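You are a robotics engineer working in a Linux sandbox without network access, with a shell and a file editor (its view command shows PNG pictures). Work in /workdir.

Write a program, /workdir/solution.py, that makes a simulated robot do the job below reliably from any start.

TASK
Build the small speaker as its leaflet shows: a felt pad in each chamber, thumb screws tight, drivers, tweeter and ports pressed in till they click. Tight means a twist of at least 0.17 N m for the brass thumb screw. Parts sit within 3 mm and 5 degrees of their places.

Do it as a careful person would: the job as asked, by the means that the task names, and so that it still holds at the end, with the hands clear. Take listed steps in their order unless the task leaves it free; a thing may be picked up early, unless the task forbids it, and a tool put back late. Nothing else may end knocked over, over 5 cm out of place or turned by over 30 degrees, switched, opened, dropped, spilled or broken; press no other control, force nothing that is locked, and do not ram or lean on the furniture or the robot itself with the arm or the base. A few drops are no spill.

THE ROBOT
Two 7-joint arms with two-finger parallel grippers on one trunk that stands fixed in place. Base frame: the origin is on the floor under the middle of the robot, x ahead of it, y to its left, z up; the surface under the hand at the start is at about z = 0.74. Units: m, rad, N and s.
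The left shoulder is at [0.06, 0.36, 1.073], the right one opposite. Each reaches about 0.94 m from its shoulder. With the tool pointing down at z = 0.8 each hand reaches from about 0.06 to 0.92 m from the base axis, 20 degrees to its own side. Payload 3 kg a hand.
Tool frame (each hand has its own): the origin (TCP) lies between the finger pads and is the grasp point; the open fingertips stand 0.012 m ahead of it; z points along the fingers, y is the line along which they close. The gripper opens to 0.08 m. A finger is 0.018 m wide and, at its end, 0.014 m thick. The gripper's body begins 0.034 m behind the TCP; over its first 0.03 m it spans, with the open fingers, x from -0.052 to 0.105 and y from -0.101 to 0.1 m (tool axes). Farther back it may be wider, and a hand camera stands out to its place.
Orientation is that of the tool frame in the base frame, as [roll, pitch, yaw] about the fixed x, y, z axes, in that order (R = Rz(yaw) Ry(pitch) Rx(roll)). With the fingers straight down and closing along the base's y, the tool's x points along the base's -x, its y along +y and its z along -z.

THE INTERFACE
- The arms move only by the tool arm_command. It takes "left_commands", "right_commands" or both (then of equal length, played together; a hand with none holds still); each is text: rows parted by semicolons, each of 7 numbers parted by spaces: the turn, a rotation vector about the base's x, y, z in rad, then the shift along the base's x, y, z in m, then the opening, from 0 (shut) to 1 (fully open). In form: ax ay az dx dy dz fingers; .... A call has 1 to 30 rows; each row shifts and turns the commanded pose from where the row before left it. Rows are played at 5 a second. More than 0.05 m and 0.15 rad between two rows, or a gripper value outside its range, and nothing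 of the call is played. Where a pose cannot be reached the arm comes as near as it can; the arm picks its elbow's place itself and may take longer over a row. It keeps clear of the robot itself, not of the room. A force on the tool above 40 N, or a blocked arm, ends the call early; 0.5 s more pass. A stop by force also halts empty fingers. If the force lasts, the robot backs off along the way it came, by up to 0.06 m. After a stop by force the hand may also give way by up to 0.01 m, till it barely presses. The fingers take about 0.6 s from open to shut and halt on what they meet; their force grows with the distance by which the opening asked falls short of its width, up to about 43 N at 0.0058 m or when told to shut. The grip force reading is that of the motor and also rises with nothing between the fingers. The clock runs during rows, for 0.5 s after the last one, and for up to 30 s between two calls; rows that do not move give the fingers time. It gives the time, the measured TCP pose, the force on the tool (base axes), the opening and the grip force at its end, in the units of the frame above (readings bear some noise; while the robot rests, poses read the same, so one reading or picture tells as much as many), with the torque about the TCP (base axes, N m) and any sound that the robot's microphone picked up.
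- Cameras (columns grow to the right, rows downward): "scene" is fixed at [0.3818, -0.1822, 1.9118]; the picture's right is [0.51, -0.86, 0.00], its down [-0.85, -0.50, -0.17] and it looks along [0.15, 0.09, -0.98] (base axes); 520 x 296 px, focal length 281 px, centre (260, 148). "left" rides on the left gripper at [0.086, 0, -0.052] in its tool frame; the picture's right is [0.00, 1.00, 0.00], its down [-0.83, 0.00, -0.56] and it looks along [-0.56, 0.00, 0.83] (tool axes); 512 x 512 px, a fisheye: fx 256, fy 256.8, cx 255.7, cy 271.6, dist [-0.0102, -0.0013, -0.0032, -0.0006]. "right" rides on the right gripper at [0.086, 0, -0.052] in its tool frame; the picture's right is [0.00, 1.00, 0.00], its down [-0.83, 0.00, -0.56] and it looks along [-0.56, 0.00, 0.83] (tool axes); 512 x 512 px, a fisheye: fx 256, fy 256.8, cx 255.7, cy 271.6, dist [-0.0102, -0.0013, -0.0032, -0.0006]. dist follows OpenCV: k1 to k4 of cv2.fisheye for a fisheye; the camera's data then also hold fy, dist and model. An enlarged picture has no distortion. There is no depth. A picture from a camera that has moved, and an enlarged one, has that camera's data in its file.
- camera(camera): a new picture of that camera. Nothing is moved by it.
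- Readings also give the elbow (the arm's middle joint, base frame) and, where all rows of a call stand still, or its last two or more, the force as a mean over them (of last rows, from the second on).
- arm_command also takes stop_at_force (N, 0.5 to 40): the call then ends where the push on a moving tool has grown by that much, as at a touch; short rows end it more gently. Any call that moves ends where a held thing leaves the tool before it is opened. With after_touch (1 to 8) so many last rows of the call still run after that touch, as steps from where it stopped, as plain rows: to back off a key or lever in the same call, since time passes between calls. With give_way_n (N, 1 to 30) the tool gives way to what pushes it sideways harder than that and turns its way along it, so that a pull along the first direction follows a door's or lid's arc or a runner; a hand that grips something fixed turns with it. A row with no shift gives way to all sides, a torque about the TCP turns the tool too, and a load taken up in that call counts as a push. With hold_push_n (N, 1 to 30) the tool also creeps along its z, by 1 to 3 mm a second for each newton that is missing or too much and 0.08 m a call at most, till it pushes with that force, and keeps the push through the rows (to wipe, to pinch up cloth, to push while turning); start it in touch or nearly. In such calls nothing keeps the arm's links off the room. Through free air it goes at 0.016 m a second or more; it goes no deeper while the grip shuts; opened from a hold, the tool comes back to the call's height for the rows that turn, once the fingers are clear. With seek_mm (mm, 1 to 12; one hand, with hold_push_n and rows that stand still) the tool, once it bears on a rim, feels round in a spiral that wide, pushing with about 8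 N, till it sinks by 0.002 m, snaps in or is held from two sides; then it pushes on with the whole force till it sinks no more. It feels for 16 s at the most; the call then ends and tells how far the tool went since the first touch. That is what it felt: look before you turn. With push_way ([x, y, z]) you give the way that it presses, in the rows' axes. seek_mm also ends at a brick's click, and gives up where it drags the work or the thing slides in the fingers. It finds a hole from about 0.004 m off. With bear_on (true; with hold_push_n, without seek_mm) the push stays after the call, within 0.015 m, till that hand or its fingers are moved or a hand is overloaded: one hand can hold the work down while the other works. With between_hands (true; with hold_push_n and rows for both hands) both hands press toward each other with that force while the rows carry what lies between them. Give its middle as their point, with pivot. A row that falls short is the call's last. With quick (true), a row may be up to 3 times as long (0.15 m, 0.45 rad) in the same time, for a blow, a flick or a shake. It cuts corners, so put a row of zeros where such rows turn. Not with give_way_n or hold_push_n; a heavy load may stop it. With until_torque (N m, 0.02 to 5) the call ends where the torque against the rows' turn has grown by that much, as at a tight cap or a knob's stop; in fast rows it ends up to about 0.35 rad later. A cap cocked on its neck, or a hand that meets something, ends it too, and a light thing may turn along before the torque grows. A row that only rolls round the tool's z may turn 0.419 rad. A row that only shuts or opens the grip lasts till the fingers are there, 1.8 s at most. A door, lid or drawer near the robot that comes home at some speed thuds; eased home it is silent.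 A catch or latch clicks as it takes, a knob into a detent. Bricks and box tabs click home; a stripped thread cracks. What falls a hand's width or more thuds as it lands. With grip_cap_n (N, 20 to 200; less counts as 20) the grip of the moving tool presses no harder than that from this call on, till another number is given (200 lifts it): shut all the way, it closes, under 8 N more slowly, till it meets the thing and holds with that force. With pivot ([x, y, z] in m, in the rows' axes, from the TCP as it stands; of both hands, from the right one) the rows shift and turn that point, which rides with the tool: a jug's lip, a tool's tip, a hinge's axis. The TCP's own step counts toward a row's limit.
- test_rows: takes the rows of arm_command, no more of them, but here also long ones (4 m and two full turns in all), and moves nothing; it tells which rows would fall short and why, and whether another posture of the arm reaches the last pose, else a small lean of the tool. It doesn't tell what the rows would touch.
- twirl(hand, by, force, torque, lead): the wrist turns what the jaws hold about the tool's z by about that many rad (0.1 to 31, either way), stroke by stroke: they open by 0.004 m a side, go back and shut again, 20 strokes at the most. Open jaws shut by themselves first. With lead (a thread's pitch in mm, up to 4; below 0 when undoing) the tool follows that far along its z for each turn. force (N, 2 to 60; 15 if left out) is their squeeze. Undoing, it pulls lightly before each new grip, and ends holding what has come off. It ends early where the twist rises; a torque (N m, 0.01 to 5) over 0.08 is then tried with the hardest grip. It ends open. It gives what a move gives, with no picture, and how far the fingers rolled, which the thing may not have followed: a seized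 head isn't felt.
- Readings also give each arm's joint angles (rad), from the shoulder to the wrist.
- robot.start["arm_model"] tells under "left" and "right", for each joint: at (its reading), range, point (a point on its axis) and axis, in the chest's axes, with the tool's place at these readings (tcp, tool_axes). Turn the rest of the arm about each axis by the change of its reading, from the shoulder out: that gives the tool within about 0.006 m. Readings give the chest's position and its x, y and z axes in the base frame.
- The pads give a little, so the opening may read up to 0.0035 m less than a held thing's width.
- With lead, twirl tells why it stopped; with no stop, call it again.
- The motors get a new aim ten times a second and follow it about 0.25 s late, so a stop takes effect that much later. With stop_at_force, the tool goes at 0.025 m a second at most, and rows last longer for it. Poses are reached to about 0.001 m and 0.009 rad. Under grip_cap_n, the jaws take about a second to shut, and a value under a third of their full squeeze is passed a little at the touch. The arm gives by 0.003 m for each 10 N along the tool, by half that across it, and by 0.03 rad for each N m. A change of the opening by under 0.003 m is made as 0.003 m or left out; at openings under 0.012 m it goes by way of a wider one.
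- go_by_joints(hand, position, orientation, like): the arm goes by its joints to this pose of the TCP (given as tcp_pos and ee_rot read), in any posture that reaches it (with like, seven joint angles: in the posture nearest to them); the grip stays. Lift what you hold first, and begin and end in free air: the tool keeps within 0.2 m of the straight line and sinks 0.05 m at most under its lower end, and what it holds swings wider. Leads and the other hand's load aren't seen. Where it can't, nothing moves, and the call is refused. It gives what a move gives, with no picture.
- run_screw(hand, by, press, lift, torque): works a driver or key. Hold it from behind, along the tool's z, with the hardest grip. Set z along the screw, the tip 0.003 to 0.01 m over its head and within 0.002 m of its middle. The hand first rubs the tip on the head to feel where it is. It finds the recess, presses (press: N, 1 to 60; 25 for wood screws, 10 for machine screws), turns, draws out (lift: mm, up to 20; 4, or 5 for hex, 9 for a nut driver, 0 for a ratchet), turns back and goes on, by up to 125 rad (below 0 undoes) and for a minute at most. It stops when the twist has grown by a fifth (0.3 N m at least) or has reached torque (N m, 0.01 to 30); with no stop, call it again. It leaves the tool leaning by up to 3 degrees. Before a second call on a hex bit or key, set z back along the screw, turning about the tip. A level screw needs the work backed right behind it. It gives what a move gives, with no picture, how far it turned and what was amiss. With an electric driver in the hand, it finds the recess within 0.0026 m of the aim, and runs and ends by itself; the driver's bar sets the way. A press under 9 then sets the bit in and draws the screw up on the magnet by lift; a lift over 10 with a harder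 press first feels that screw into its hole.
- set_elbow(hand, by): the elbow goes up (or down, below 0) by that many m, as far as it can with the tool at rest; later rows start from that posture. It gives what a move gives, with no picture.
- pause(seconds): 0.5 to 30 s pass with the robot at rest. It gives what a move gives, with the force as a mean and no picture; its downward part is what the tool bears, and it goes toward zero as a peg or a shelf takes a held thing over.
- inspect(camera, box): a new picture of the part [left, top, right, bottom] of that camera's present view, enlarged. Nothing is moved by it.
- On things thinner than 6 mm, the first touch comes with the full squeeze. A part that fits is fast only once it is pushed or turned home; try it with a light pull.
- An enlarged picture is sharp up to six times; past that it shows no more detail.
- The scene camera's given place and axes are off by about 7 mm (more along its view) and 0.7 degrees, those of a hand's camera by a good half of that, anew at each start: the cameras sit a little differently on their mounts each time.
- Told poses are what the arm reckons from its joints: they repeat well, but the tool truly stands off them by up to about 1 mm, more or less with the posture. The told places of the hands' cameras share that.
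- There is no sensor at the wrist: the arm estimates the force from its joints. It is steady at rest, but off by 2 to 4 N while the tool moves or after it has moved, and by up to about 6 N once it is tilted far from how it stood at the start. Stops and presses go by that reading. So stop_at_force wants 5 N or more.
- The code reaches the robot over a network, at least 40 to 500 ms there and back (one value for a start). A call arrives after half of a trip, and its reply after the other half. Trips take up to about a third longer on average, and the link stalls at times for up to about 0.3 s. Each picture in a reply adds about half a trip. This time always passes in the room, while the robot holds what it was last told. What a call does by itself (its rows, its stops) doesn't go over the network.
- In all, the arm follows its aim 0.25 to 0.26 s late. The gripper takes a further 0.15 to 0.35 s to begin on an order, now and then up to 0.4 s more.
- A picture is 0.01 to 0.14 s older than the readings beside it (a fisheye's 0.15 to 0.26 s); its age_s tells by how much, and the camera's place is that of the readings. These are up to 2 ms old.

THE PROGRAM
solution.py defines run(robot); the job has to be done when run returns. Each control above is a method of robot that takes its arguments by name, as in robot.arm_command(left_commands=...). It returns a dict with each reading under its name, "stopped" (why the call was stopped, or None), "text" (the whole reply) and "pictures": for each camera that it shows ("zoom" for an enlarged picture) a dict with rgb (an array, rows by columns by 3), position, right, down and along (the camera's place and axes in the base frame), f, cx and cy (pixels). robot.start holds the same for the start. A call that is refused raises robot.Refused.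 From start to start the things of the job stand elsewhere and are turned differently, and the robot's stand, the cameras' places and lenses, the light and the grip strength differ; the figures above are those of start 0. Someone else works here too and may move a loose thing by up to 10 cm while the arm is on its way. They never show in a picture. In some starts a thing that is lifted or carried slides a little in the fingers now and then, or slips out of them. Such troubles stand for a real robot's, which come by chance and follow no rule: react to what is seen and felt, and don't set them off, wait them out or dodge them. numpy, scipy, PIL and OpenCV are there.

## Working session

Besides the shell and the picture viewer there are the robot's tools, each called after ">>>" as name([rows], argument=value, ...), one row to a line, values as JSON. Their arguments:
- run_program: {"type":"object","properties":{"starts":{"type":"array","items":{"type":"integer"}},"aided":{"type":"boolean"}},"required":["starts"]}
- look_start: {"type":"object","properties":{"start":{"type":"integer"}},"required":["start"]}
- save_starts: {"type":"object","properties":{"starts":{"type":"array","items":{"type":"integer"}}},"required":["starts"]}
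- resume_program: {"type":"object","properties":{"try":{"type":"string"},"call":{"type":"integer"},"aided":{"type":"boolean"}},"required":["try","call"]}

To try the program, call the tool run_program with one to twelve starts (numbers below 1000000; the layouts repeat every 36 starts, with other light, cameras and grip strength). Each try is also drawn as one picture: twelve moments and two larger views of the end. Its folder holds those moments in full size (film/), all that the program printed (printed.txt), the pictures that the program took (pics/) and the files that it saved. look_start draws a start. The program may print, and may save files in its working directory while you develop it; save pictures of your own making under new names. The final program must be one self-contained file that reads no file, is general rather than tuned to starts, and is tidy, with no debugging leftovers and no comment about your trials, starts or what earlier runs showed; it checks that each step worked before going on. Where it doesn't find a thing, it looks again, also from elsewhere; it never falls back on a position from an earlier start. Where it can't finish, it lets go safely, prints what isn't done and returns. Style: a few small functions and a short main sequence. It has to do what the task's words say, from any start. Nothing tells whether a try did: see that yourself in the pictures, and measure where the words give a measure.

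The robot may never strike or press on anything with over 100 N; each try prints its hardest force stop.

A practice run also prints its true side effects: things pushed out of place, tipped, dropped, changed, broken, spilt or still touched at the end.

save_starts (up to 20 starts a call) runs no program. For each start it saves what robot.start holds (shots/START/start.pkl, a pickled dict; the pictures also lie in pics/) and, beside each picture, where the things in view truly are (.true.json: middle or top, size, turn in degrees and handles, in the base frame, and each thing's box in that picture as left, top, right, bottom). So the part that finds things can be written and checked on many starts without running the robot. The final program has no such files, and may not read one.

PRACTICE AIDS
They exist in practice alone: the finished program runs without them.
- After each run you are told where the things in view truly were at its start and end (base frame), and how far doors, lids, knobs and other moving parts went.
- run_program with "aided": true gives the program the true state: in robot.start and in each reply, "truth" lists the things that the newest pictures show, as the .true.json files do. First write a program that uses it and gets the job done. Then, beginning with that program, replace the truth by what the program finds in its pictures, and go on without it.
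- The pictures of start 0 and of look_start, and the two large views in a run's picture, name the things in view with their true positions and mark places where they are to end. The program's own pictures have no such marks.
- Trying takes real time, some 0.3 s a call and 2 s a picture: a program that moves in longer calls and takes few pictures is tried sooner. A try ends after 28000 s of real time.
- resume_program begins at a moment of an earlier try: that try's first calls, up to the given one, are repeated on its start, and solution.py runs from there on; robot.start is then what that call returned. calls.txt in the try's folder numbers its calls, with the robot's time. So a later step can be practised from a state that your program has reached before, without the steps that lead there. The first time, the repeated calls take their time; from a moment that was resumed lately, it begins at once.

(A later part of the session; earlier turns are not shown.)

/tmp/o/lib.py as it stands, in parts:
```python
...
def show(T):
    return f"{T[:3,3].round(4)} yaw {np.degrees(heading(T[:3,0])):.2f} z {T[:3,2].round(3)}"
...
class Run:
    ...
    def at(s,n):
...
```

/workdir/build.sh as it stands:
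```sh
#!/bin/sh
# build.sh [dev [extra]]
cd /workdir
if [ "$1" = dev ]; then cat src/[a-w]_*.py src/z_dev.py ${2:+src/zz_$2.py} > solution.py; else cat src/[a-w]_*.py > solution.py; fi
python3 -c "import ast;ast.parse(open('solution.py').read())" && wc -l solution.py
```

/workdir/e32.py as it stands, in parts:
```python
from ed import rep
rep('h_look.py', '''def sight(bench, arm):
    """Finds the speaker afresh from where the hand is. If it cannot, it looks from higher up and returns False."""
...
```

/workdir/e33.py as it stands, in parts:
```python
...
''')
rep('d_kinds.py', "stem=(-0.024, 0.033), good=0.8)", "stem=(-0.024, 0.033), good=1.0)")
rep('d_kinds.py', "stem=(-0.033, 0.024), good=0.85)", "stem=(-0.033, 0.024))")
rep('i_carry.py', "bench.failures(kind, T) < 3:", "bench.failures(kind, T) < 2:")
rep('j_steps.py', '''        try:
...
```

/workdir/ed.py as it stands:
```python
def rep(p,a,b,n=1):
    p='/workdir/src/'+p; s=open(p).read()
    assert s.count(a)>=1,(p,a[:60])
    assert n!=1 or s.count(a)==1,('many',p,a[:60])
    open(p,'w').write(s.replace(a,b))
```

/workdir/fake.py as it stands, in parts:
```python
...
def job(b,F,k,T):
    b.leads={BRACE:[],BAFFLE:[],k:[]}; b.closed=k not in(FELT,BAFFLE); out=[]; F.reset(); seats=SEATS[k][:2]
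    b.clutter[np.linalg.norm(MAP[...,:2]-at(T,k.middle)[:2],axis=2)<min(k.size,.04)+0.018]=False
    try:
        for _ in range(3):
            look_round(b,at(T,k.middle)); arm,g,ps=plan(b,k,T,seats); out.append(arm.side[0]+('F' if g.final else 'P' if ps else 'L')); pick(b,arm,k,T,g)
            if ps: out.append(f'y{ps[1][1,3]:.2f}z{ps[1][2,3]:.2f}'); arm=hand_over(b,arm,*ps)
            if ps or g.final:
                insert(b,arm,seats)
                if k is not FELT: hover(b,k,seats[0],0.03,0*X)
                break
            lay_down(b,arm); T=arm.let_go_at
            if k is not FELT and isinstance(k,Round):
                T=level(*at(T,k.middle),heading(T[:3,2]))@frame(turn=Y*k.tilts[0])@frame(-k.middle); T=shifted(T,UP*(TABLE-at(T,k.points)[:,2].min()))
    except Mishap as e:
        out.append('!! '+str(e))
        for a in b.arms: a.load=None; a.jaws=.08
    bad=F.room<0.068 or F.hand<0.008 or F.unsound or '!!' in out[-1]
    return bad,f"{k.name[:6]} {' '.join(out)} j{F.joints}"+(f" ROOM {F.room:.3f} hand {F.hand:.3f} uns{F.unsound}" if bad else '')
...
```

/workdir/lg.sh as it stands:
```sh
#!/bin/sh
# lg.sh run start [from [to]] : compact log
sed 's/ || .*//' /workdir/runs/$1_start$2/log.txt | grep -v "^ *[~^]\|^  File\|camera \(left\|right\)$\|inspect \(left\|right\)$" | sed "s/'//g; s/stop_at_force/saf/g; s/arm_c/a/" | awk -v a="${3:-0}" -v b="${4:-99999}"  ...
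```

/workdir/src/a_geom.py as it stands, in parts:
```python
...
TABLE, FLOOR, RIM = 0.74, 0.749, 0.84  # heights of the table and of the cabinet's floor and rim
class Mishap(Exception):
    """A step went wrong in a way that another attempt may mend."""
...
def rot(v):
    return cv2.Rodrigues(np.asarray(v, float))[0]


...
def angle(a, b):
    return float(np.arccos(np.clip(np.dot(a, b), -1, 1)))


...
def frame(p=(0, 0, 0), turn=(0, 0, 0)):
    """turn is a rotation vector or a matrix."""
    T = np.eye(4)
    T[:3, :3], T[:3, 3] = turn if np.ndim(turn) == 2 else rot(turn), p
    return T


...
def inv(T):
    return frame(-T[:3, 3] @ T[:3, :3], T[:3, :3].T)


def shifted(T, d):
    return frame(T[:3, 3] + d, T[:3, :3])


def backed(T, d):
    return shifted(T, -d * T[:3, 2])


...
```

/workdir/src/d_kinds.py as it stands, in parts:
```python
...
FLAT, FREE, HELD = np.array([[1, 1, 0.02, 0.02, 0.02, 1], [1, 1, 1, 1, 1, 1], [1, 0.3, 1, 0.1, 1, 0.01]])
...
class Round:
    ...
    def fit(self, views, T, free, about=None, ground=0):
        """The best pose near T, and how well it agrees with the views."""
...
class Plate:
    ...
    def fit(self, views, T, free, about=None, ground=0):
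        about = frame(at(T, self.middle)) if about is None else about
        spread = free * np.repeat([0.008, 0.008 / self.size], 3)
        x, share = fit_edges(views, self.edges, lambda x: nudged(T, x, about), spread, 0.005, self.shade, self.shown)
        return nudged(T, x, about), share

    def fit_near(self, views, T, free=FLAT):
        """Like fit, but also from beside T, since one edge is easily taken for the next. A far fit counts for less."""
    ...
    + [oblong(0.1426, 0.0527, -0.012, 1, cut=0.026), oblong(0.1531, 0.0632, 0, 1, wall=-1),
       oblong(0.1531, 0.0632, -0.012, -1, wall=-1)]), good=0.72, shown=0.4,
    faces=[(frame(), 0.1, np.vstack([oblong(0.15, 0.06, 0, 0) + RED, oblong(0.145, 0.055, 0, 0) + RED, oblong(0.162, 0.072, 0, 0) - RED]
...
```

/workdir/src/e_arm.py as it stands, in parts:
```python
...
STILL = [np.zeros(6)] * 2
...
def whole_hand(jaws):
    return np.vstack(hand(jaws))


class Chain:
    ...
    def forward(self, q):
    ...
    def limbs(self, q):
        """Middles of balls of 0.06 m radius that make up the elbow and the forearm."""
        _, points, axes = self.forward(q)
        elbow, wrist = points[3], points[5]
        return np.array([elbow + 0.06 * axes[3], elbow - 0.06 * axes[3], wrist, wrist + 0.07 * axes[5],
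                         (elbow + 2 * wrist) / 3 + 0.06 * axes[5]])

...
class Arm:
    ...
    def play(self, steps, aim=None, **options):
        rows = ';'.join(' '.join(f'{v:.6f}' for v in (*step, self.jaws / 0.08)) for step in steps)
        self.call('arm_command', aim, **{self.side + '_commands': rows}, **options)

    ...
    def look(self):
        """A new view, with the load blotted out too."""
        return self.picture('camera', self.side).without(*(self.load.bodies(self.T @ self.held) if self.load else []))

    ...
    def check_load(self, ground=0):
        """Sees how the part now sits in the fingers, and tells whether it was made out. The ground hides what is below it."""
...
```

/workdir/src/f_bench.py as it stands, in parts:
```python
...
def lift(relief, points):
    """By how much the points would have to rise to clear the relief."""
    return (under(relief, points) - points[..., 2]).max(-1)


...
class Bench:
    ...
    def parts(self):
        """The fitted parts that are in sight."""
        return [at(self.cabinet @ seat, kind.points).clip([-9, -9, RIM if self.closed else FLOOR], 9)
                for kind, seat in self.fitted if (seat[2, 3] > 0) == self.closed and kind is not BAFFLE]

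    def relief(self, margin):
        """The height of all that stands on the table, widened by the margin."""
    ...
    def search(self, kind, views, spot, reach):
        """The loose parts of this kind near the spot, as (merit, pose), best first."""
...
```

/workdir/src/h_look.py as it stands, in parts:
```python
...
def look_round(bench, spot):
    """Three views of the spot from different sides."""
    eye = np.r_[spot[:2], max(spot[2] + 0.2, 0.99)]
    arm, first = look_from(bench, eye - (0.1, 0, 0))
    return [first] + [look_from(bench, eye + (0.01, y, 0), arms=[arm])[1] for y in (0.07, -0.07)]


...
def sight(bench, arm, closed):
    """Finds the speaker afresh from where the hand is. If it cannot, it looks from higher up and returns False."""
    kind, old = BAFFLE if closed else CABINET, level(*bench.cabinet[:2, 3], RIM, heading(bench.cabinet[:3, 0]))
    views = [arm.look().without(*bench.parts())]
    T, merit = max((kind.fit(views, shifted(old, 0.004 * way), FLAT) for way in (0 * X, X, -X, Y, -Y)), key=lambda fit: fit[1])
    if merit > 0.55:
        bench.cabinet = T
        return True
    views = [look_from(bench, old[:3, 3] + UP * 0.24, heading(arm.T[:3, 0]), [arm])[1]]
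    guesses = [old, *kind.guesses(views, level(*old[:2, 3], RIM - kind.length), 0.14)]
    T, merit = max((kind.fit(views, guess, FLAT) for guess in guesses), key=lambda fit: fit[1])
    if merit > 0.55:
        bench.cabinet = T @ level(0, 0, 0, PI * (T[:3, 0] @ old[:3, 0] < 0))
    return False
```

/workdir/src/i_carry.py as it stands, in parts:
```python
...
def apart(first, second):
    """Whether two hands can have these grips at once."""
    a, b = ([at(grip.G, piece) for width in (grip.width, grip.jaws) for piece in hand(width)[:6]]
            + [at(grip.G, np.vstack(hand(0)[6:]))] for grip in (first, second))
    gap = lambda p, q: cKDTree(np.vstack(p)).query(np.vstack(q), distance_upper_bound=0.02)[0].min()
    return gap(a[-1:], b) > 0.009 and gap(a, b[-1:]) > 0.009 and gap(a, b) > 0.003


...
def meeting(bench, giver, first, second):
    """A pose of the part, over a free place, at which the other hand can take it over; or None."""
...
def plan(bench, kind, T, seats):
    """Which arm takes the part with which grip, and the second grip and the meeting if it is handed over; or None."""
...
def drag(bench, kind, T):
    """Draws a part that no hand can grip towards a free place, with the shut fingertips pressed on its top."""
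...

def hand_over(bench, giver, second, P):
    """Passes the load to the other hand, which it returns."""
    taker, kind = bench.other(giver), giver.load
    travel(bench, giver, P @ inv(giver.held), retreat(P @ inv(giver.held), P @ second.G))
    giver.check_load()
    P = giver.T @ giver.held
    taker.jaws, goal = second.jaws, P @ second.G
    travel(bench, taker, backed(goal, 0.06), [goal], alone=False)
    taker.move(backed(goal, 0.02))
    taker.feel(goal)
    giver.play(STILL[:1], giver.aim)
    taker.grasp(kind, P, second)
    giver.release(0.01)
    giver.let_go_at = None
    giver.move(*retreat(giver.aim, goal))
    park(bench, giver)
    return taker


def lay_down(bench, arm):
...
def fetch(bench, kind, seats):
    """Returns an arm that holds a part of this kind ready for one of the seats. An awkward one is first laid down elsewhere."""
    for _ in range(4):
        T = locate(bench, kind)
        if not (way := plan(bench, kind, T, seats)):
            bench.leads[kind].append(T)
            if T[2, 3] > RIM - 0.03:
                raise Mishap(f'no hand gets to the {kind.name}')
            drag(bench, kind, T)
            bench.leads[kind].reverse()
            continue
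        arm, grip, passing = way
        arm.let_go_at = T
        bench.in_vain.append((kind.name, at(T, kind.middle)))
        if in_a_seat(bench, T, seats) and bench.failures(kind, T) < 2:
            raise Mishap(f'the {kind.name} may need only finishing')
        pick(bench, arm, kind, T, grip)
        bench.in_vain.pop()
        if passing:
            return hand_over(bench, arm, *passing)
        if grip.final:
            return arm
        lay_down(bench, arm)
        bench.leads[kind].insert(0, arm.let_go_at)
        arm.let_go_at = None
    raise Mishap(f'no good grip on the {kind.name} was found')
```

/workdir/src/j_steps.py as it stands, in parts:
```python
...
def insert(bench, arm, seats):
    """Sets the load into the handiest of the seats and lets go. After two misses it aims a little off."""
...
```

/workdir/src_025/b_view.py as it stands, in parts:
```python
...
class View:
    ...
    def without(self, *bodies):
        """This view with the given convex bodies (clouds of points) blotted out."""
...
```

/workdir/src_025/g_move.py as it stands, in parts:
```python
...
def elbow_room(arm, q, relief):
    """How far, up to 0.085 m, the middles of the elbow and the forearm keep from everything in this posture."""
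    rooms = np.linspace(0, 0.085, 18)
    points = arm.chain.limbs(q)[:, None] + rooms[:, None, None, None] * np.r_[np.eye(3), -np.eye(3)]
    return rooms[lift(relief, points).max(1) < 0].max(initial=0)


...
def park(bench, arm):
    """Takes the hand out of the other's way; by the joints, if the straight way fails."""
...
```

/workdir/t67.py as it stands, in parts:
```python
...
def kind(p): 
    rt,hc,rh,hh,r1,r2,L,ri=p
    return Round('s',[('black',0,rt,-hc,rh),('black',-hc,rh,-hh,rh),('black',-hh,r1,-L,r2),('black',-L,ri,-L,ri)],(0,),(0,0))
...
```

```bash
cd /workdir; python3 - <<'E'
from ed import rep
rep('h_look.py','''    views = [arm.look().without(*bench.parts())]
    T, merit = max((kind.fit(views, shifted(old, 0.004 * way), FLAT) for way in (0 * X, X, -X, Y, -Y)), key=lambda fit: fit[1])
    if merit > 0.55:
''','''    T, merit = kind.fit_near([arm.look().without(*bench.parts())], old)
    if merit > kind.good:
''')
rep('d_kinds.py','good=0.72, shown=0.4','good=0.7, shown=0.4')
rep('i_carry.py','''            bench.leads[kind].append(T)
            if T[2, 3] > RIM - 0.03:
                raise Mishap(f'no hand gets to the {kind.name}')
            drag(bench, kind, T)
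            bench.leads[kind].reverse()
            continue
''','''            if T[2, 3] > RIM - 0.03:
                bench.leads[kind].append(T)
                raise Mishap(f'no hand gets to the {kind.name}')
            bench.leads[kind].insert(0, T)
            drag(bench, kind, T)
            continue
''')
E
W=190 ./lq.sh 025 36 | grep -B25 -A25 "no hand gets" | head -90
```

```text
< search 13s port 1.03 [ 0.561 -0.275  0.757] t83 | 1.01 [ 0.654 -0.236  0.757] t83 | 0.70 [0.795 0.175 0.757] t83 | 0.69 [0.931 0.313 0.757] t83 | 0.68 [0.452 0.115 0.757] t83 | 0.56 [ 0.79
< search 2s port 1.24 [ 0.561 -0.275  0.757] t83 | 1.09 [ 0.655 -0.235  0.757] t83 | 0.51 [ 0.632 -0.117  0.84 ] t8 | 0.23 [ 0.63  -0.08   0.854] t83 | -0.18 [ 0.59  -0.119  0.852] t87 | -0.
< locate 16s [ 0.5614 -0.2749  0.7575] yaw 110.9 tilt 83 [err [ 0.6  1.  -0.6] tt 83 yaw -9.0]
< plan 1s right final False w 0.024 lean 8 cam -9 meet [0.44  0.    0.877] giver lean 45 cam -90 taker lean 45 cam 69
  fit pick port merit 0.85 moved [-0.4 -0.7  0. ] [err [ 0.2  0.3 -0.6] tt 83 yaw -9.0]
  #461 a10 t1780.2 R p[0.5936,-0.2809,0.7568] F[-0.2,-0.7,1.3] w0.0437 q7 -2.628 {saf: 8} 
  #463 a12 t1784.6 R p[0.5937,-0.2808,0.7864] F[0.2,0.6,-1.2] w0.0227 q7 -2.66 {saf: 15} 
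> hand_over 
< slide 3s merit 0.95 moved [-0.   0.3 -0. ] turned 2
< check_load 3s True held [-0.0326 -0.0008  0.003 ] z [-0.999 -0.003  0.033] [err [1.2 0.3 0.3] tt 45 yaw -97.0]
  #468 a8 t1802.1 L p[0.438,0.0015,0.8767] F[-2.0,3.5,-1.1] w0.0535 q7 -2.707 {saf: 8} 
  #473 a24 t1809.5 R p[0.5756,-0.1787,1.0051] F[-1.5,-0.2,1.2] w0.0437 q7 -1.417  [heard: thud,stopped in row 7 (left hand): the held thing left the tool]
!! glide: the right arm fell short
> go_by_joints right [-0.586  0.073  0.803  2.243  0.702  0.857 -1.421] -> [-0.2555 -0.8503  0.0523  2.2024  0.0402  1.7886 -0.2121]
  #475 go_by t1811.9 R p[0.5373,-0.2532,1.0991] F[-1.3,0.5,0.1] w0.0437 q7 -1.014  
  #476 go_by t1813.2 R p[0.4529,-0.3279,1.2103] F[0.4,0.4,1.0] w0.0437 q7 -0.604  
  #477 go_by t1815.3 R p[0.3203,-0.3992,1.3] F[-0.7,0.7,0.6] w0.0437 q7 -0.204  
!! glide: the port slipped out
> finished [0.1275 0.     0.008 ]
  fit hover port merit 0.68 moved [ 0.7 -1.2 -0. ] [err [196.5  -7.1  67. ] tt 83 yaw -50.0]
  #484 a11 t1830.3 L p[0.6409,0.1357,0.8524] F[0.6,2.4,1.0] w0.0 q7 0.45 {saf: 6} 
< finished 0s False
> fetch ===== port (2 to go) after call 485
< search 2s port 1.01 [0.641 0.135 0.841] t1 | 0.31 [0.637 0.097 0.831] t104 | 0.21 [ 0.636 -0.061  0.857] t83 | -0.20 [ 0.628 -0.097  0.854] t0 | -0.23 [ 0.665 -0.128  0.856] t81
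< locate 3s [0.6412 0.1348 0.8408] yaw 0.0 tilt 1 [err [194.9  -5.9  60. ] tt 83 yaw -50.0]
!! plan: no hand gets to the port
> fetch ===== port (2 to go) after call 491
< search 2s port 1.23 [ 0.655 -0.235  0.757] t83 | 0.77 [ 0.631 -0.117  0.84 ] t2 | 0.26 [ 0.635 -0.082  0.853] t75 | -0.67 [ 0.79  -0.334  0.746] t90
< locate 3s [ 0.6548 -0.235   0.7575] yaw 90.0 tilt 83 [err [ 0.9  0.5 -0.6] tt 83 yaw -165.0]
< plan 1s right final False w 0.024 lean 7 cam -94 meet [0.44  0.    0.877] giver lean 45 cam -90 taker lean 45 cam 90
  fit pick port merit 0.71 moved [-0.5 -8.2  0. ] [err [ 1.7 -7.7 -0.6] tt 83 yaw -165.0]
  #502 a10 t1877.9 R p[0.651,-0.2693,0.7574] F[-0.9,-0.1,1.6] w0.0437 q7 -1.121 {saf: 8} 
  #504 a12 t1882.8 R p[0.6509,-0.2694,0.7876] F[-1.3,0.4,-0.4] w0.0227 q7 -1.136 {saf: 15} 
> hand_over 
> go_by_joints right [-0.435  0.63   0.562  2.032 -0.358  0.586 -1.155] -> [ 0.1465  0.4892  0.0161  2.1199  0.3295  0.5285 -1.6261]
  #506 go_by t1885.6 R p[0.6316,-0.2603,0.8043] F[-0.2,0.0,1.3] w0.0227 q7 -1.386  
  #507 go_by t1886.9 R p[0.629,-0.2566,0.8192] F[-1.4,-0.7,-1.4] w0.0227 q7 -1.621  
< slide 3s merit 0.94 moved [-0.1  0.7  0.5] turned 4
< check_load 3s True held [-0.0344 -0.0004  0.0047] z [-0.997  0.004  0.071] [err [ 1.2  0.5 -0. ] tt 47 yaw -112.0]
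> go_by_joints left [ 0.52  -0.939 -0.323  2.192 -0.271  1.847  0.243] -> [-0.2435 -0.8029  0.0692  2.2219  0.0873  1.728  -0.2512]
  #511 go_by t1898.0 L p[0.3203,0.3884,1.301] F[-0.4,0.7,-1.0] w0.0543 q7 -0.012  
  #512 go_by t1899.4 L p[0.3441,0.386,1.2835] F[-3.0,0.4,-1.5] w0.0543 q7 -0.255  
  #515 a8 t1908.5 L p[0.4383,0.0037,0.8764] F[0.8,1.7,-2.5] w0.0543 q7 -2.48 {saf: 8} 
< slide 3s merit 0.89 moved [-2.1  2.   0.2] turned 1
< check_load 3s True held [-0.0026  0.002   0.0016] z [-0.017 -0.01  -1.   ] [err [1.  0.5 1.4] tt 2 yaw -3.0]
  #525 a14 t1932.3 L p[0.6405,0.134,0.8914] F[-0.8,1.9,-1.6] w0.0325 q7 0.508 {saf: 8} [stopped in row 5 (left hand): TOUCH]
  #526 a8 t1934.5 L p[0.6404,0.1339,0.8913] F[-1.1,2.0,8.2] w0.0325 q7 0.511 {hold_push_n: 8,push_way: [0,0,-1]} 
  #527 a2 t1944.8 L p[0.6379,0.1359,0.8596] F[-1.2,-0.3,0.6] w0.0325 q7 0.431 {hold_push_n: 8,seek_mm: 4,push_way: [0,0,-1]} [the left tool went since the first touch: [-0.0022,0.0021,-0.031
< slide 2s merit 0.86 moved [ 0.2  0.  -0.2] turned 0
< check_load 2s True held [-0.0025  0.002   0.0014] z [-0.019 -0.01  -1.   ] [err [-0.8  0.   0.4] tt 5 yaw -2.0]
< lower 2s True part [0.6405 0.1368 0.858 ] target [0.6421 0.1351 0.8477]
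```

```bash
cd /workdir; grep -c leant runs/025*/log.txt; cat runs/025_start43/printed.txt; W=220 ./lg.sh 025 43 | grep -B8 -A6 "fell short" | head -60
```

```text
runs/025_start36/log.txt:0
runs/025_start37/log.txt:0
runs/025_start38/log.txt:0
runs/025_start41/log.txt:0
runs/025_start43/log.txt:0
runs/025_start46/log.txt:0
runs/025_start47/log.txt:0
runs/025_start48/log.txt:0
runs/025_start49/log.txt:0
runs/025_start51/log.txt:0
runs/025_start52/log.txt:0
runs/025_start53/log.txt:0
Trying again, as the thumb screw slipped out.
Trying again, as the thumb screw is no longer there.
Trying again, as the thumb screw is no longer there.
Trying again, as the tweeter slipped out.
Trying again, as the left arm fell short.
Trying again, as the port slipped out.
Trying again, as the port is not in its seat.
Trying again, as the port is no longer there.
The speaker is built.
  #584 a17 t2183.7 R p[0.4981,-0.1461,0.8558] F[-2.9,0.3,2.2] w0.0226 q7 -2.381  
< slide 3s merit 0.91 moved [ 0.3  1.2 17.5] turned 21
< check_load 3s True held [-0.0331 -0.0004  0.021 ] z [-0.934 -0.004  0.357] [err [-0.6 -3.4 -0.1] true tilt 66 yaw 1.0]
  #586 a3 t2189.7 L p[0.323,0.3979,1.3001] F[0.2,-0.6,-1.1] w0.0538 q7 0.45  
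> go_by_joints left [ 0.826 -1.018 -0.431  2.166 -0.389  1.927  0.45 ] -> [-0.2478 -0.7988  0.0643  2.2205  0.0941  1.7282 -0.2546]
  #587 go_by t2191.4 L p[0.3098,0.3839,1.3087] F[1.0,0.6,0.0] w0.0538 q7 0.098  
  #588 go_by t2193.2 L p[0.3456,0.3882,1.2825] F[-0.9,-0.2,-0.4] w0.0538 q7 -0.262  
  #589 a27 t2199.3 L p[0.5016,-0.0542,0.911] F[1.0,-2.9,2.8] w0.0538 q7 -2.541  [stopped in row 27 (left hand): the force on the tool passed its limit at 40 N (the readings are from after the stop)]
!! glide: the left arm fell short
> free_hands 
  #590 a3 t2200.6 L p[0.5019,-0.0086,0.9309] F[2.1,-3.5,1.0] w0.0538 q7 -2.513  
> lay_down 
  #591 a26 t2207.1 L p[0.3236,0.3973,1.2993] F[-0.2,0.9,0.0] w0.0538 q7 -0.234  
  #592 a22 t2212.4 R p[0.5391,-0.0992,0.7858] F[-2.2,2.1,1.4] w0.0226 q7 0.117  
  #593 a9 t2214.8 R p[0.5391,-0.0991,0.7667] F[-1.9,2.3,1.7] w0.0226 q7 0.106 {saf: 6} [stopped in row 9 (right hand): TOUCH]
--
  #611 a3 t2258.2 L p[0.5027,-0.1066,0.8926] F[1.8,-3.9,0.6] w0.0538 q7 -2.14  
  #612 a8 t2260.5 L p[0.5029,-0.1213,0.8787] F[2.3,-2.3,0.6] w0.0538 q7 -2.154 {saf: 8} 
  #613 a1 t2261.4 R p[0.4999,-0.1469,0.8559] F[-0.7,0.1,2.3] w0.0224 q7 -2.482  
  #614 a2 t2262.9 L p[0.5015,-0.1214,0.8788] F[0.0,-1.3,1.0] w0.0322 q7 -2.15  
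< grasp 0s held [0.0018 0.0014 0.001 ] z [-0.003 -0.003 -1.   ]
  #615 a2 t2264.4 R p[0.4995,-0.1469,0.8558] F[-0.7,0.6,1.7] w0.0445 q7 -2.482  
  #616 a6 t2266.3 R p[0.4993,-0.2326,0.8989] F[-1.0,-1.3,1.3] w0.0445 q7 -2.426  
  #617 a22 t2270.8 R p[0.3368,-0.3845,1.2599] F[-0.1,-0.2,0.8] w0.0445 q7 -0.3  [heard: thud,stopped in row 19 (left hand): the held thing left the tool]
!! glide: the right arm fell short
  #618 a2 t2272.0 R p[0.3365,-0.3844,1.26] F[-0.1,0.0,0.5] w0.0445 q7 -0.302  
> go_by_joints right [-0.161 -0.846  0.007  2.311  0.084  1.688 -0.302] -> [-0.2554 -0.8494  0.0523  2.2012  0.0402  1.7889 -0.2119]
  #619 go_by t2273.1 R p[0.3206,-0.4004,1.2999] F[-1.1,2.3,0.3] w0.0445 q7 -0.201  
> insert 
  #620 a14 t2276.8 L p[0.3045,0.0877,0.9121] F[0.3,-1.2,-0.3] w0.0 q7 -1.03  
!! glide: the port slipped out
```

```bash
cd /workdir; grep -n "^  #58[4-9] \|^  #61[1-4] " runs/025_start43/log.txt | cut -c1-60,140-420 | sed 's/.*|| \(.*\) || rot/\1 rot/' ; W=220 ./lg.sh 025 43 574 584 | grep plan; W=220 ./lg.sh 025 43 593 611 | grep "plan\|slide\|check_l"; python3 - <<'E'
from lib import *
R=Run(25,43); b=R.at(589)
def pose(n,h):
    l=[l for l in R.log if l.startswith(f'  #{n} ')][0]
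    return frame(eval(re.search(r'p(\[[^]]*\])',l)[1]),Rotation.from_euler('xyz',eval(re.search(r'rot(\[[^]]*\])',l)[1])).as_matrix()), np.array(eval(l.split(' || ')[1]))
(G,qg),(T,qt)=pose(584,'R'),pose(589,'L')
print(show(b.cabinet))
for d in (0,0.01,0.02):
    P=at(backed(T,-d),whole_hand(0.054)); print(lift(b.relief(0),P), cKDTree(at(G,whole_hand(0.023))).query(P)[0].min())
print(T[:3,:3].round(2), b.arms[0].chain.limbs(qt).round(3), elbow_room(b.arms[0],qt,b.relief(0)))
print(b.arms[0].chain.forward(qt)[1].round(3))
E
```

```text
887:  #584 arm_c17 t2183.7 R p[0.4981,-0.1461,0.8558] F[-2.9.381] || rot[3.135, 0.787, -1.574] g43.9 M[-0.26, -0.01, -0.36]
888:  #585 inspect right
891:  #586 arm_c3 t2189.7 L p[0.323,0.3979,1.3001] F[0.2,-0.] || rot[-3.141, -0.004, -3.14] g0.0 M[0.19, 0.17, -0.08]
893:  #587 go_by t2191.4 L p[0.3098,0.3839,1.3087] F[1.0,0.6 || rot[-3.14, 0.019, 3.107] g0.0 M[0.12, 0.19, 0.1]
894:  #588 go_by t2193.2 L p[0.3456,0.3882,1.2825] F[-0.9,-02] || rot[-3.093, 0.0, 3.075] g0.1 M[0.08, -0.18, 0.03]
[0.243, 0.386, 0.354, 2.197, 1.752, 0.805, -2.541] rot[-3.126, 1.145, 1.582] g0.1 M[0.29, 0.21, 0.04]
929:  #611 arm_c3 t2258.2 L p[0.5027,-0.1066,0.8926] F[1.8,-] || rot[3.135, 0.824, 1.562] g0.2 M[0.27, 0.24, 0.16]
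930:  #612 arm_c8 t2260.5 L p[0.5029,-0.1213,0.8787] F[2.3,-, 1.379, 0.346, -2.154] || rot[3.135, 0.822, 1.564] g0.1 M[0.16, 0.24, 0.01]
931:  #613 arm_c1 t2261.4 R p[0.4999,-0.1469,0.8559] F[-0.7,482] || rot[3.14, 0.782, -1.571] g43.9 M[-0.03, 0.23, -0.11]
932:  #614 arm_c2 t2262.9 L p[0.5015,-0.1214,0.8788] F[0.0,- || rot[3.14, 0.824, 1.564] g44.3 M[0.07, 0.27, -0.08]
< plan 1s right final False w 0.024 lean 7 cam 174 meet [ 0.5   -0.12   0.877] giver lean 45 cam -90 taker lean 45 cam 90
< slide 3s merit 0.94 moved [-1.  -0.3  1. ] turned 2
< check_load 3s True held [-0.0342 -0.      0.0047] z [-0.999 -0.     0.034] [err [-1.1  1.1  1.2] true tilt 47 yaw 33.0]
[0.4298 0.1083 0.8397] yaw 7.07 z [0.001 0.    1.   ]
0.003974503465665413 0.0730791431045265
0.004990123370312016 0.06506723246755432
0.0030858174963572793 0.05767953124880303
[[-0.    1.   -0.01]
 [ 0.41 -0.   -0.91]
 [-0.91 -0.01 -0.41]] [[0.27  0.336 1.329]
 [0.206 0.236 1.344]
 [0.453 0.105 1.063]
 [0.396 0.121 1.027]
 [0.332 0.179 1.123]] 0.085
[[0.06  0.36  1.073]
 [0.06  0.36  1.073]
 [0.175 0.331 1.366]
 [0.238 0.286 1.336]
 [0.453 0.105 1.063]
 [0.453 0.105 1.063]
 [0.502 0.037 0.953]]
```

```bash
cd /workdir; python3 - <<'E'
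from ed import rep
rep('i_carry.py','def hand_over(bench, giver, second, P):\n    """Passes the load to the other hand, which it returns."""','def hand_over(bench, giver, first, second, P):\n    """Passes the load, at the pose P, to the other hand, which it returns."""')
rep('i_carry.py','''    giver.check_load()
    P = giver.T @ giver.held
''','''    giver.check_load()
    if angle(P[:3, 2], (giver.T @ giver.held)[:3, 2]) > 0.12:
        first = first._replace(G=inv(giver.held))
        if not apart(first, second) or (P := meeting(bench, giver, first, second)) is None:
            raise Mishap(f'the {kind.name} has turned in the fingers')
        return hand_over(bench, giver, first, second, P)
    P = giver.T @ giver.held
''')
rep('i_carry.py','''    park(bench, giver)
    return taker
''','''    park(bench, giver)
    taker.play(STILL[:1], taker.aim)  # its reading tells whether the part is still there
    return taker
''')
rep('i_carry.py','return hand_over(bench, arm, *passing)','return hand_over(bench, arm, grip, *passing)')
rep('../fake.py','hand_over(b,arm,*ps)','hand_over(b,arm,g,*ps)')
rep('../fake.py',"look_round(b,at(T,k.middle)); arm,g,ps=plan(b,k,T,seats);","look_round(b,at(T,k.middle)); w=plan(b,k,T,seats)\n            if not w: drag(b,k,T); out.append('DRAG'); break\n            arm,g,ps=w;")
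E
grep -h -A3 "^> hand_over" runs/02[45]*/log.txt | head -0; grep -h "^< slide" runs/02[45]*/log.txt | awk '{print $NF}' | sort -n | uniq -c | tr '\n' ';'; echo; W=200 ./lq.sh 025 48 | sed -n '/fetch ===== baffle/,$p' | head -50
```

```text
    118 0;    146 1;     48 2;     21 3;     10 4;      7 5;      8 6;      5 7;      3 8;      5 9;      4 10;      3 12;      1 13;      1 14;      4 15;      2 16;      1 17;      1 18;      2 19;      3 20;      4 21;      4 22;      5 23;      4 24;      5 27;      3 28;      2 29;      1 33;      3 39;      1 45;
> fetch ===== baffle (1 to go) after call 280
< search 5s baffle 1.06 [ 0.749 -0.     0.774] t0 | 0.15 [0.743 0.09  0.752] t0 | 0.02 [ 0.652 -0.043  0.838] t0 | 0.00 [0.655 0.012 0.752] t0 | -0.09 [ 0.759 -0.081  0.755] t13 | -0.10 [0.652 0.056 0
< locate 7s [ 0.7491 -0.0003  0.7744] yaw 94.1 tilt 0 [err [ 0.1 -0.3  0.4] tt 0 yaw -86.0]
< plan 1s left final True w 0.034 lean 5 cam 4
  fit pick baffle merit 0.97 moved [ 1.9  4.7 -0. ] [err [1.9 4.4 0.4] tt 0 yaw -86.0]
  #292 a10 t779.8 L p[0.7477,0.037,0.7764] F[0.3,2.3,-1.3] w0.0456 q7 -2.457 {saf: 8} 
  #294 a11 t784.5 L p[0.7479,0.0377,0.8063] F[-0.5,3.3,-4.3] w0.0338 q7 -2.461 {saf: 15} 
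< in_hand 0s merit 0.94 moved [ 5.8 -7.3 -0.2] turned 0
< check_load 0s True held [0.0068 0.026  0.0018] z [ 0.088 -0.006 -0.996] [err [-6.8 -7.   0.8] tt 0 yaw 89.0]
  #301 a8 t798.8 L p[0.5872,0.0184,0.8547] F[-1.3,1.4,-0.4] w0.0338 q7 0.443 {saf: 8} [stopped in row 3 (left hand): TOUCH]
  #302 a8 t801.0 L p[0.5876,0.0181,0.8545] F[-2.8,3.0,5.4] w0.0338 q7 0.445 {hold_push_n: 8,push_way: [0,0,-1]} 
  #303 a2 t803.7 L p[0.5876,0.0185,0.8475] F[0.1,0.5,-2.6] w0.0338 q7 0.503 {hold_push_n: 8,seek_mm: 4,push_way: [0,0,-1]} [the left tool went since the first touch: [0.0,0.0001,-0.0069],stopped in ro
  #304 a5 t804.9 L p[0.5876,0.0184,0.8476] F[-0.2,0.2,-3.0] w0.0338 q7 0.503 {saf: 8} [stopped in row 3 (left hand): TOUCH]
< lower 0s False part [0.5807 0.0444 0.8471] target [0.5816 0.043  0.8388]
< in_hand 0s merit 0.91 moved [-0.  -0.2  0.4] turned 2
< check_load 0s True held [0.0068 0.0258 0.0022] z [ 0.061 -0.002 -0.998] [err [-7.1 -6.2  1. ] tt 2 yaw 89.0]
  #310 a8 t813.3 L p[0.5896,0.0142,0.8547] F[0.6,-0.2,-2.2] w0.0338 q7 0.469 {saf: 8} [stopped in row 4 (left hand): TOUCH]
  #311 a8 t815.5 L p[0.5897,0.0142,0.8545] F[-0.1,0.5,7.2] w0.0338 q7 0.473 {hold_push_n: 8,push_way: [0,0,-1]} 
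  #312 a2 t819.6 L p[0.5875,0.0131,0.8476] F[-0.2,-0.5,-1.7] w0.0338 q7 0.517 {hold_push_n: 8,seek_mm: 4,push_way: [0,0,-1]} [the left tool went since the first touch: [-0.0022,-0.0011,-0.0072],stoppe
  #313 a4 t820.8 L p[0.5877,0.0131,0.8477] F[-0.5,-0.2,-2.2] w0.0338 q7 0.517 {saf: 8} [stopped in row 3 (left hand): TOUCH]
< lower 0s False part [0.5808 0.039  0.8471] target [0.5819 0.0404 0.84  ]
< in_hand 1s merit 0.97 moved [-0.1  0.3 -0.2] turned 1
< check_load 1s True held [0.0067 0.0261 0.0021] z [ 0.078  0.006 -0.997] [err [-6.9 -6.6  0.6] tt 0 yaw 89.0]
  #319 a8 t829.2 L p[0.5869,0.0141,0.854] F[0.5,1.5,-2.5] w0.0338 q7 0.487 {saf: 8} [stopped in row 4 (left hand): TOUCH]
  #320 a8 t831.5 L p[0.5871,0.0139,0.8472] F[-3.6,1.2,6.9] w0.0338 q7 0.497 {hold_push_n: 8,push_way: [0,0,-1]} 
  #321 a2 t848.3 L p[0.5866,0.0164,0.8462] F[1.5,-0.2,4.8] w0.0338 q7 0.52 {hold_push_n: 8,seek_mm: 4,push_way: [0,0,-1]} [the left tool went since the first touch: [-0.0005,0.0025,-0.0009]]
  #322 a4 t849.5 L p[0.5864,0.0166,0.8462] F[2.3,0.4,-1.3] w0.0338 q7 0.522 {saf: 8} [stopped in row 3 (left hand): TOUCH]
< lower 0s False part [0.579  0.0426 0.845 ] target [0.58   0.0399 0.8399]
< in_hand 1s merit 0.98 moved [ 0.1  0.  -1.5] turned 2
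< check_load 1s True held [0.0068 0.0262 0.0005] z [ 0.075 -0.022 -0.997] [err [-6.5 -6.6  0.6] tt 2 yaw 91.0]
  #328 a8 t858.0 L p[0.5901,0.0128,0.8534] F[0.7,1.0,-2.6] w0.0338 q7 0.49 {saf: 8} [stopped in row 4 (left hand): TOUCH]
  #329 a8 t860.2 L p[0.5904,0.0128,0.8532] F[0.6,1.8,4.2] w0.0338 q7 0.494 {hold_push_n: 8,push_way: [0,0,-1]} 
  #330 a2 t864.5 L p[0.5863,0.0139,0.8461] F[0.4,1.0,-3.4] w0.0338 q7 0.536 {hold_push_n: 8,seek_mm: 4,push_way: [0,0,-1]} [the left tool went since the first touch: [-0.0042,0.0011,-0.0071],stopped i
  #331 a4 t865.7 L p[0.5865,0.0137,0.8462] F[0.9,1.7,-3.1] w0.0338 q7 0.536 {saf: 8} [stopped in row 3 (left hand): TOUCH]
< lower 0s False part [0.5793 0.0397 0.8466] target [0.5821 0.039  0.8399]
< in_hand 1s merit 0.97 moved [ 0.5 -0.3 -0.3] turned 0
< check_load 1s True held [0.0073 0.0258 0.0003] z [ 0.075 -0.018 -0.997] [err [-6.8 -6.8  0.7] tt 0 yaw 91.0]
  #337 a8 t874.7 L p[0.587,0.0165,0.8467] F[-0.9,1.5,-1.1] w0.0338 q7 0.522 {saf: 8} [stopped in row 6 (left hand): TOUCH]
  #338 a8 t876.9 L p[0.5872,0.016,0.8463] F[-3.5,3.5,4.9] w0.0338 q7 0.52 {hold_push_n: 8,push_way: [0,0,-1]} 
  #339 a2 t893.7 L p[0.5833,0.0188,0.8448] F[-7.4,0.9,8.0] w0.0341 q7 0.524 {hold_push_n: 8,seek_mm: 4,push_way: [0,0,-1]} [the left tool went since the first touch: [-0.0039,0.003,-0.0016]]
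  #340 a4 t894.9 L p[0.5833,0.0189,0.8448] F[-2.7,-0.3,2.5] w0.0341 q7 0.525 {saf: 8} [stopped in row 3 (left hand): TOUCH]
< lower 0s False part [0.5751 0.0445 0.8447] target [0.5798 0.0416 0.8386]
< in_hand 0s merit 0.99 moved [-0.4 -0.  -1.2] turned 2
< check_load 0s True held [ 0.0069  0.0258 -0.0009] z [ 0.044 -0.017 -0.999] [err [-6.8 -7.4  0.8] tt 2 yaw 92.0]
  #346 a8 t903.2 L p[0.5868,0.016,0.8526] F[-0.2,3.6,-2.2] w0.0338 q7 0.552 {saf: 8} [stopped in row 3 (left hand): TOUCH]
  #347 a8 t905.4 L p[0.5867,0.0158,0.8523] F[-0.1,4.7,4.4] w0.0338 q7 0.557 {hold_push_n: 8,push_way: [0,0,-1]} 
  #348 a2 t909.9 L p[0.5832,0.0176,0.8452] F[0.1,1.9,-2.7] w0.0338 q7 0.585 {hold_push_n: 8,seek_mm: 4,push_way: [0,0,-1]} [the left tool went since the first touch: [-0.0031,0.0019,-0.007],stopped in
  #349 a5 t911.1 L p[0.5832,0.0175,0.8453] F[-0.3,1.5,-2.7] w0.0338 q7 0.585 {saf: 8} [stopped in row 3 (left hand): TOUCH]
< lower 0s False part [0.5753 0.043  0.8469] target [0.5758 0.0414 0.8399]
< in_hand 0s merit 0.99 moved [-0.1  0.2 -0.3] turned 0
```

```bash
cd /workdir; (python3 fake.py 10 12 > o1.txt 2>&1 & python3 fake.py 11 3 > o2.txt 2>&1; wait); cat o1.txt o2.txt; ./build.sh dev; python3 -m pyflakes solution.py 2>/dev/null | head
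```

```text
10 40s felt p lF j2 | thumb  rP y-0.20z0.88 j1 | thumb  rP y-0.20z0.87 j5 | thumb  rP y-0.20z0.87 j6 | thumb  rP y-0.20z0.87 j5 ROOM 0.118 hand 0.059 uns3 | driver rF j2 | port rP y-0.22z0.88 j3 ROOM 0.108 hand 0.011 uns5 | port rP y-0.22z0.88 j4 | baffle rF j1
12 47s thumb  rP y0.04z0.87 j3 ROOM 0.117 hand 0.058 uns3 | thumb  rP y0.04z0.87 j2 | thumb  lL rP y0.02z0.87 j5 | thumb  rP y0.10z0.87 j4 | port rL rP y0.04z0.88 j4 | port rP y-0.04z0.88 j5 | baffle lF j4
11 38s thumb  rP y0.22z0.87 j2 | thumb  rP y0.22z0.87 j4 | thumb  rP y0.22z0.87 j2 | thumb  rP y-0.16z0.87 j5 | driver rF j1 | tweete rF j1 | port rP y-0.14z0.88 j3 | port DRAG j1 | baffle lF j1
3 57s thumb  lP y-0.12z0.87 j5 ROOM 0.084 hand 0.056 uns5 | thumb  rL rP y-0.08z0.89 j3 | thumb  rP y-0.14z0.87 j4 | thumb  rL lP y-0.14z0.87 j5 | port rP y-0.10z0.88 j1 | port rL rP y-0.10z0.88 j6
1815 solution.py
```

```bash
cd /workdir; rm -rf src_029; cp -r src src_029
```

```text
(no output)
```

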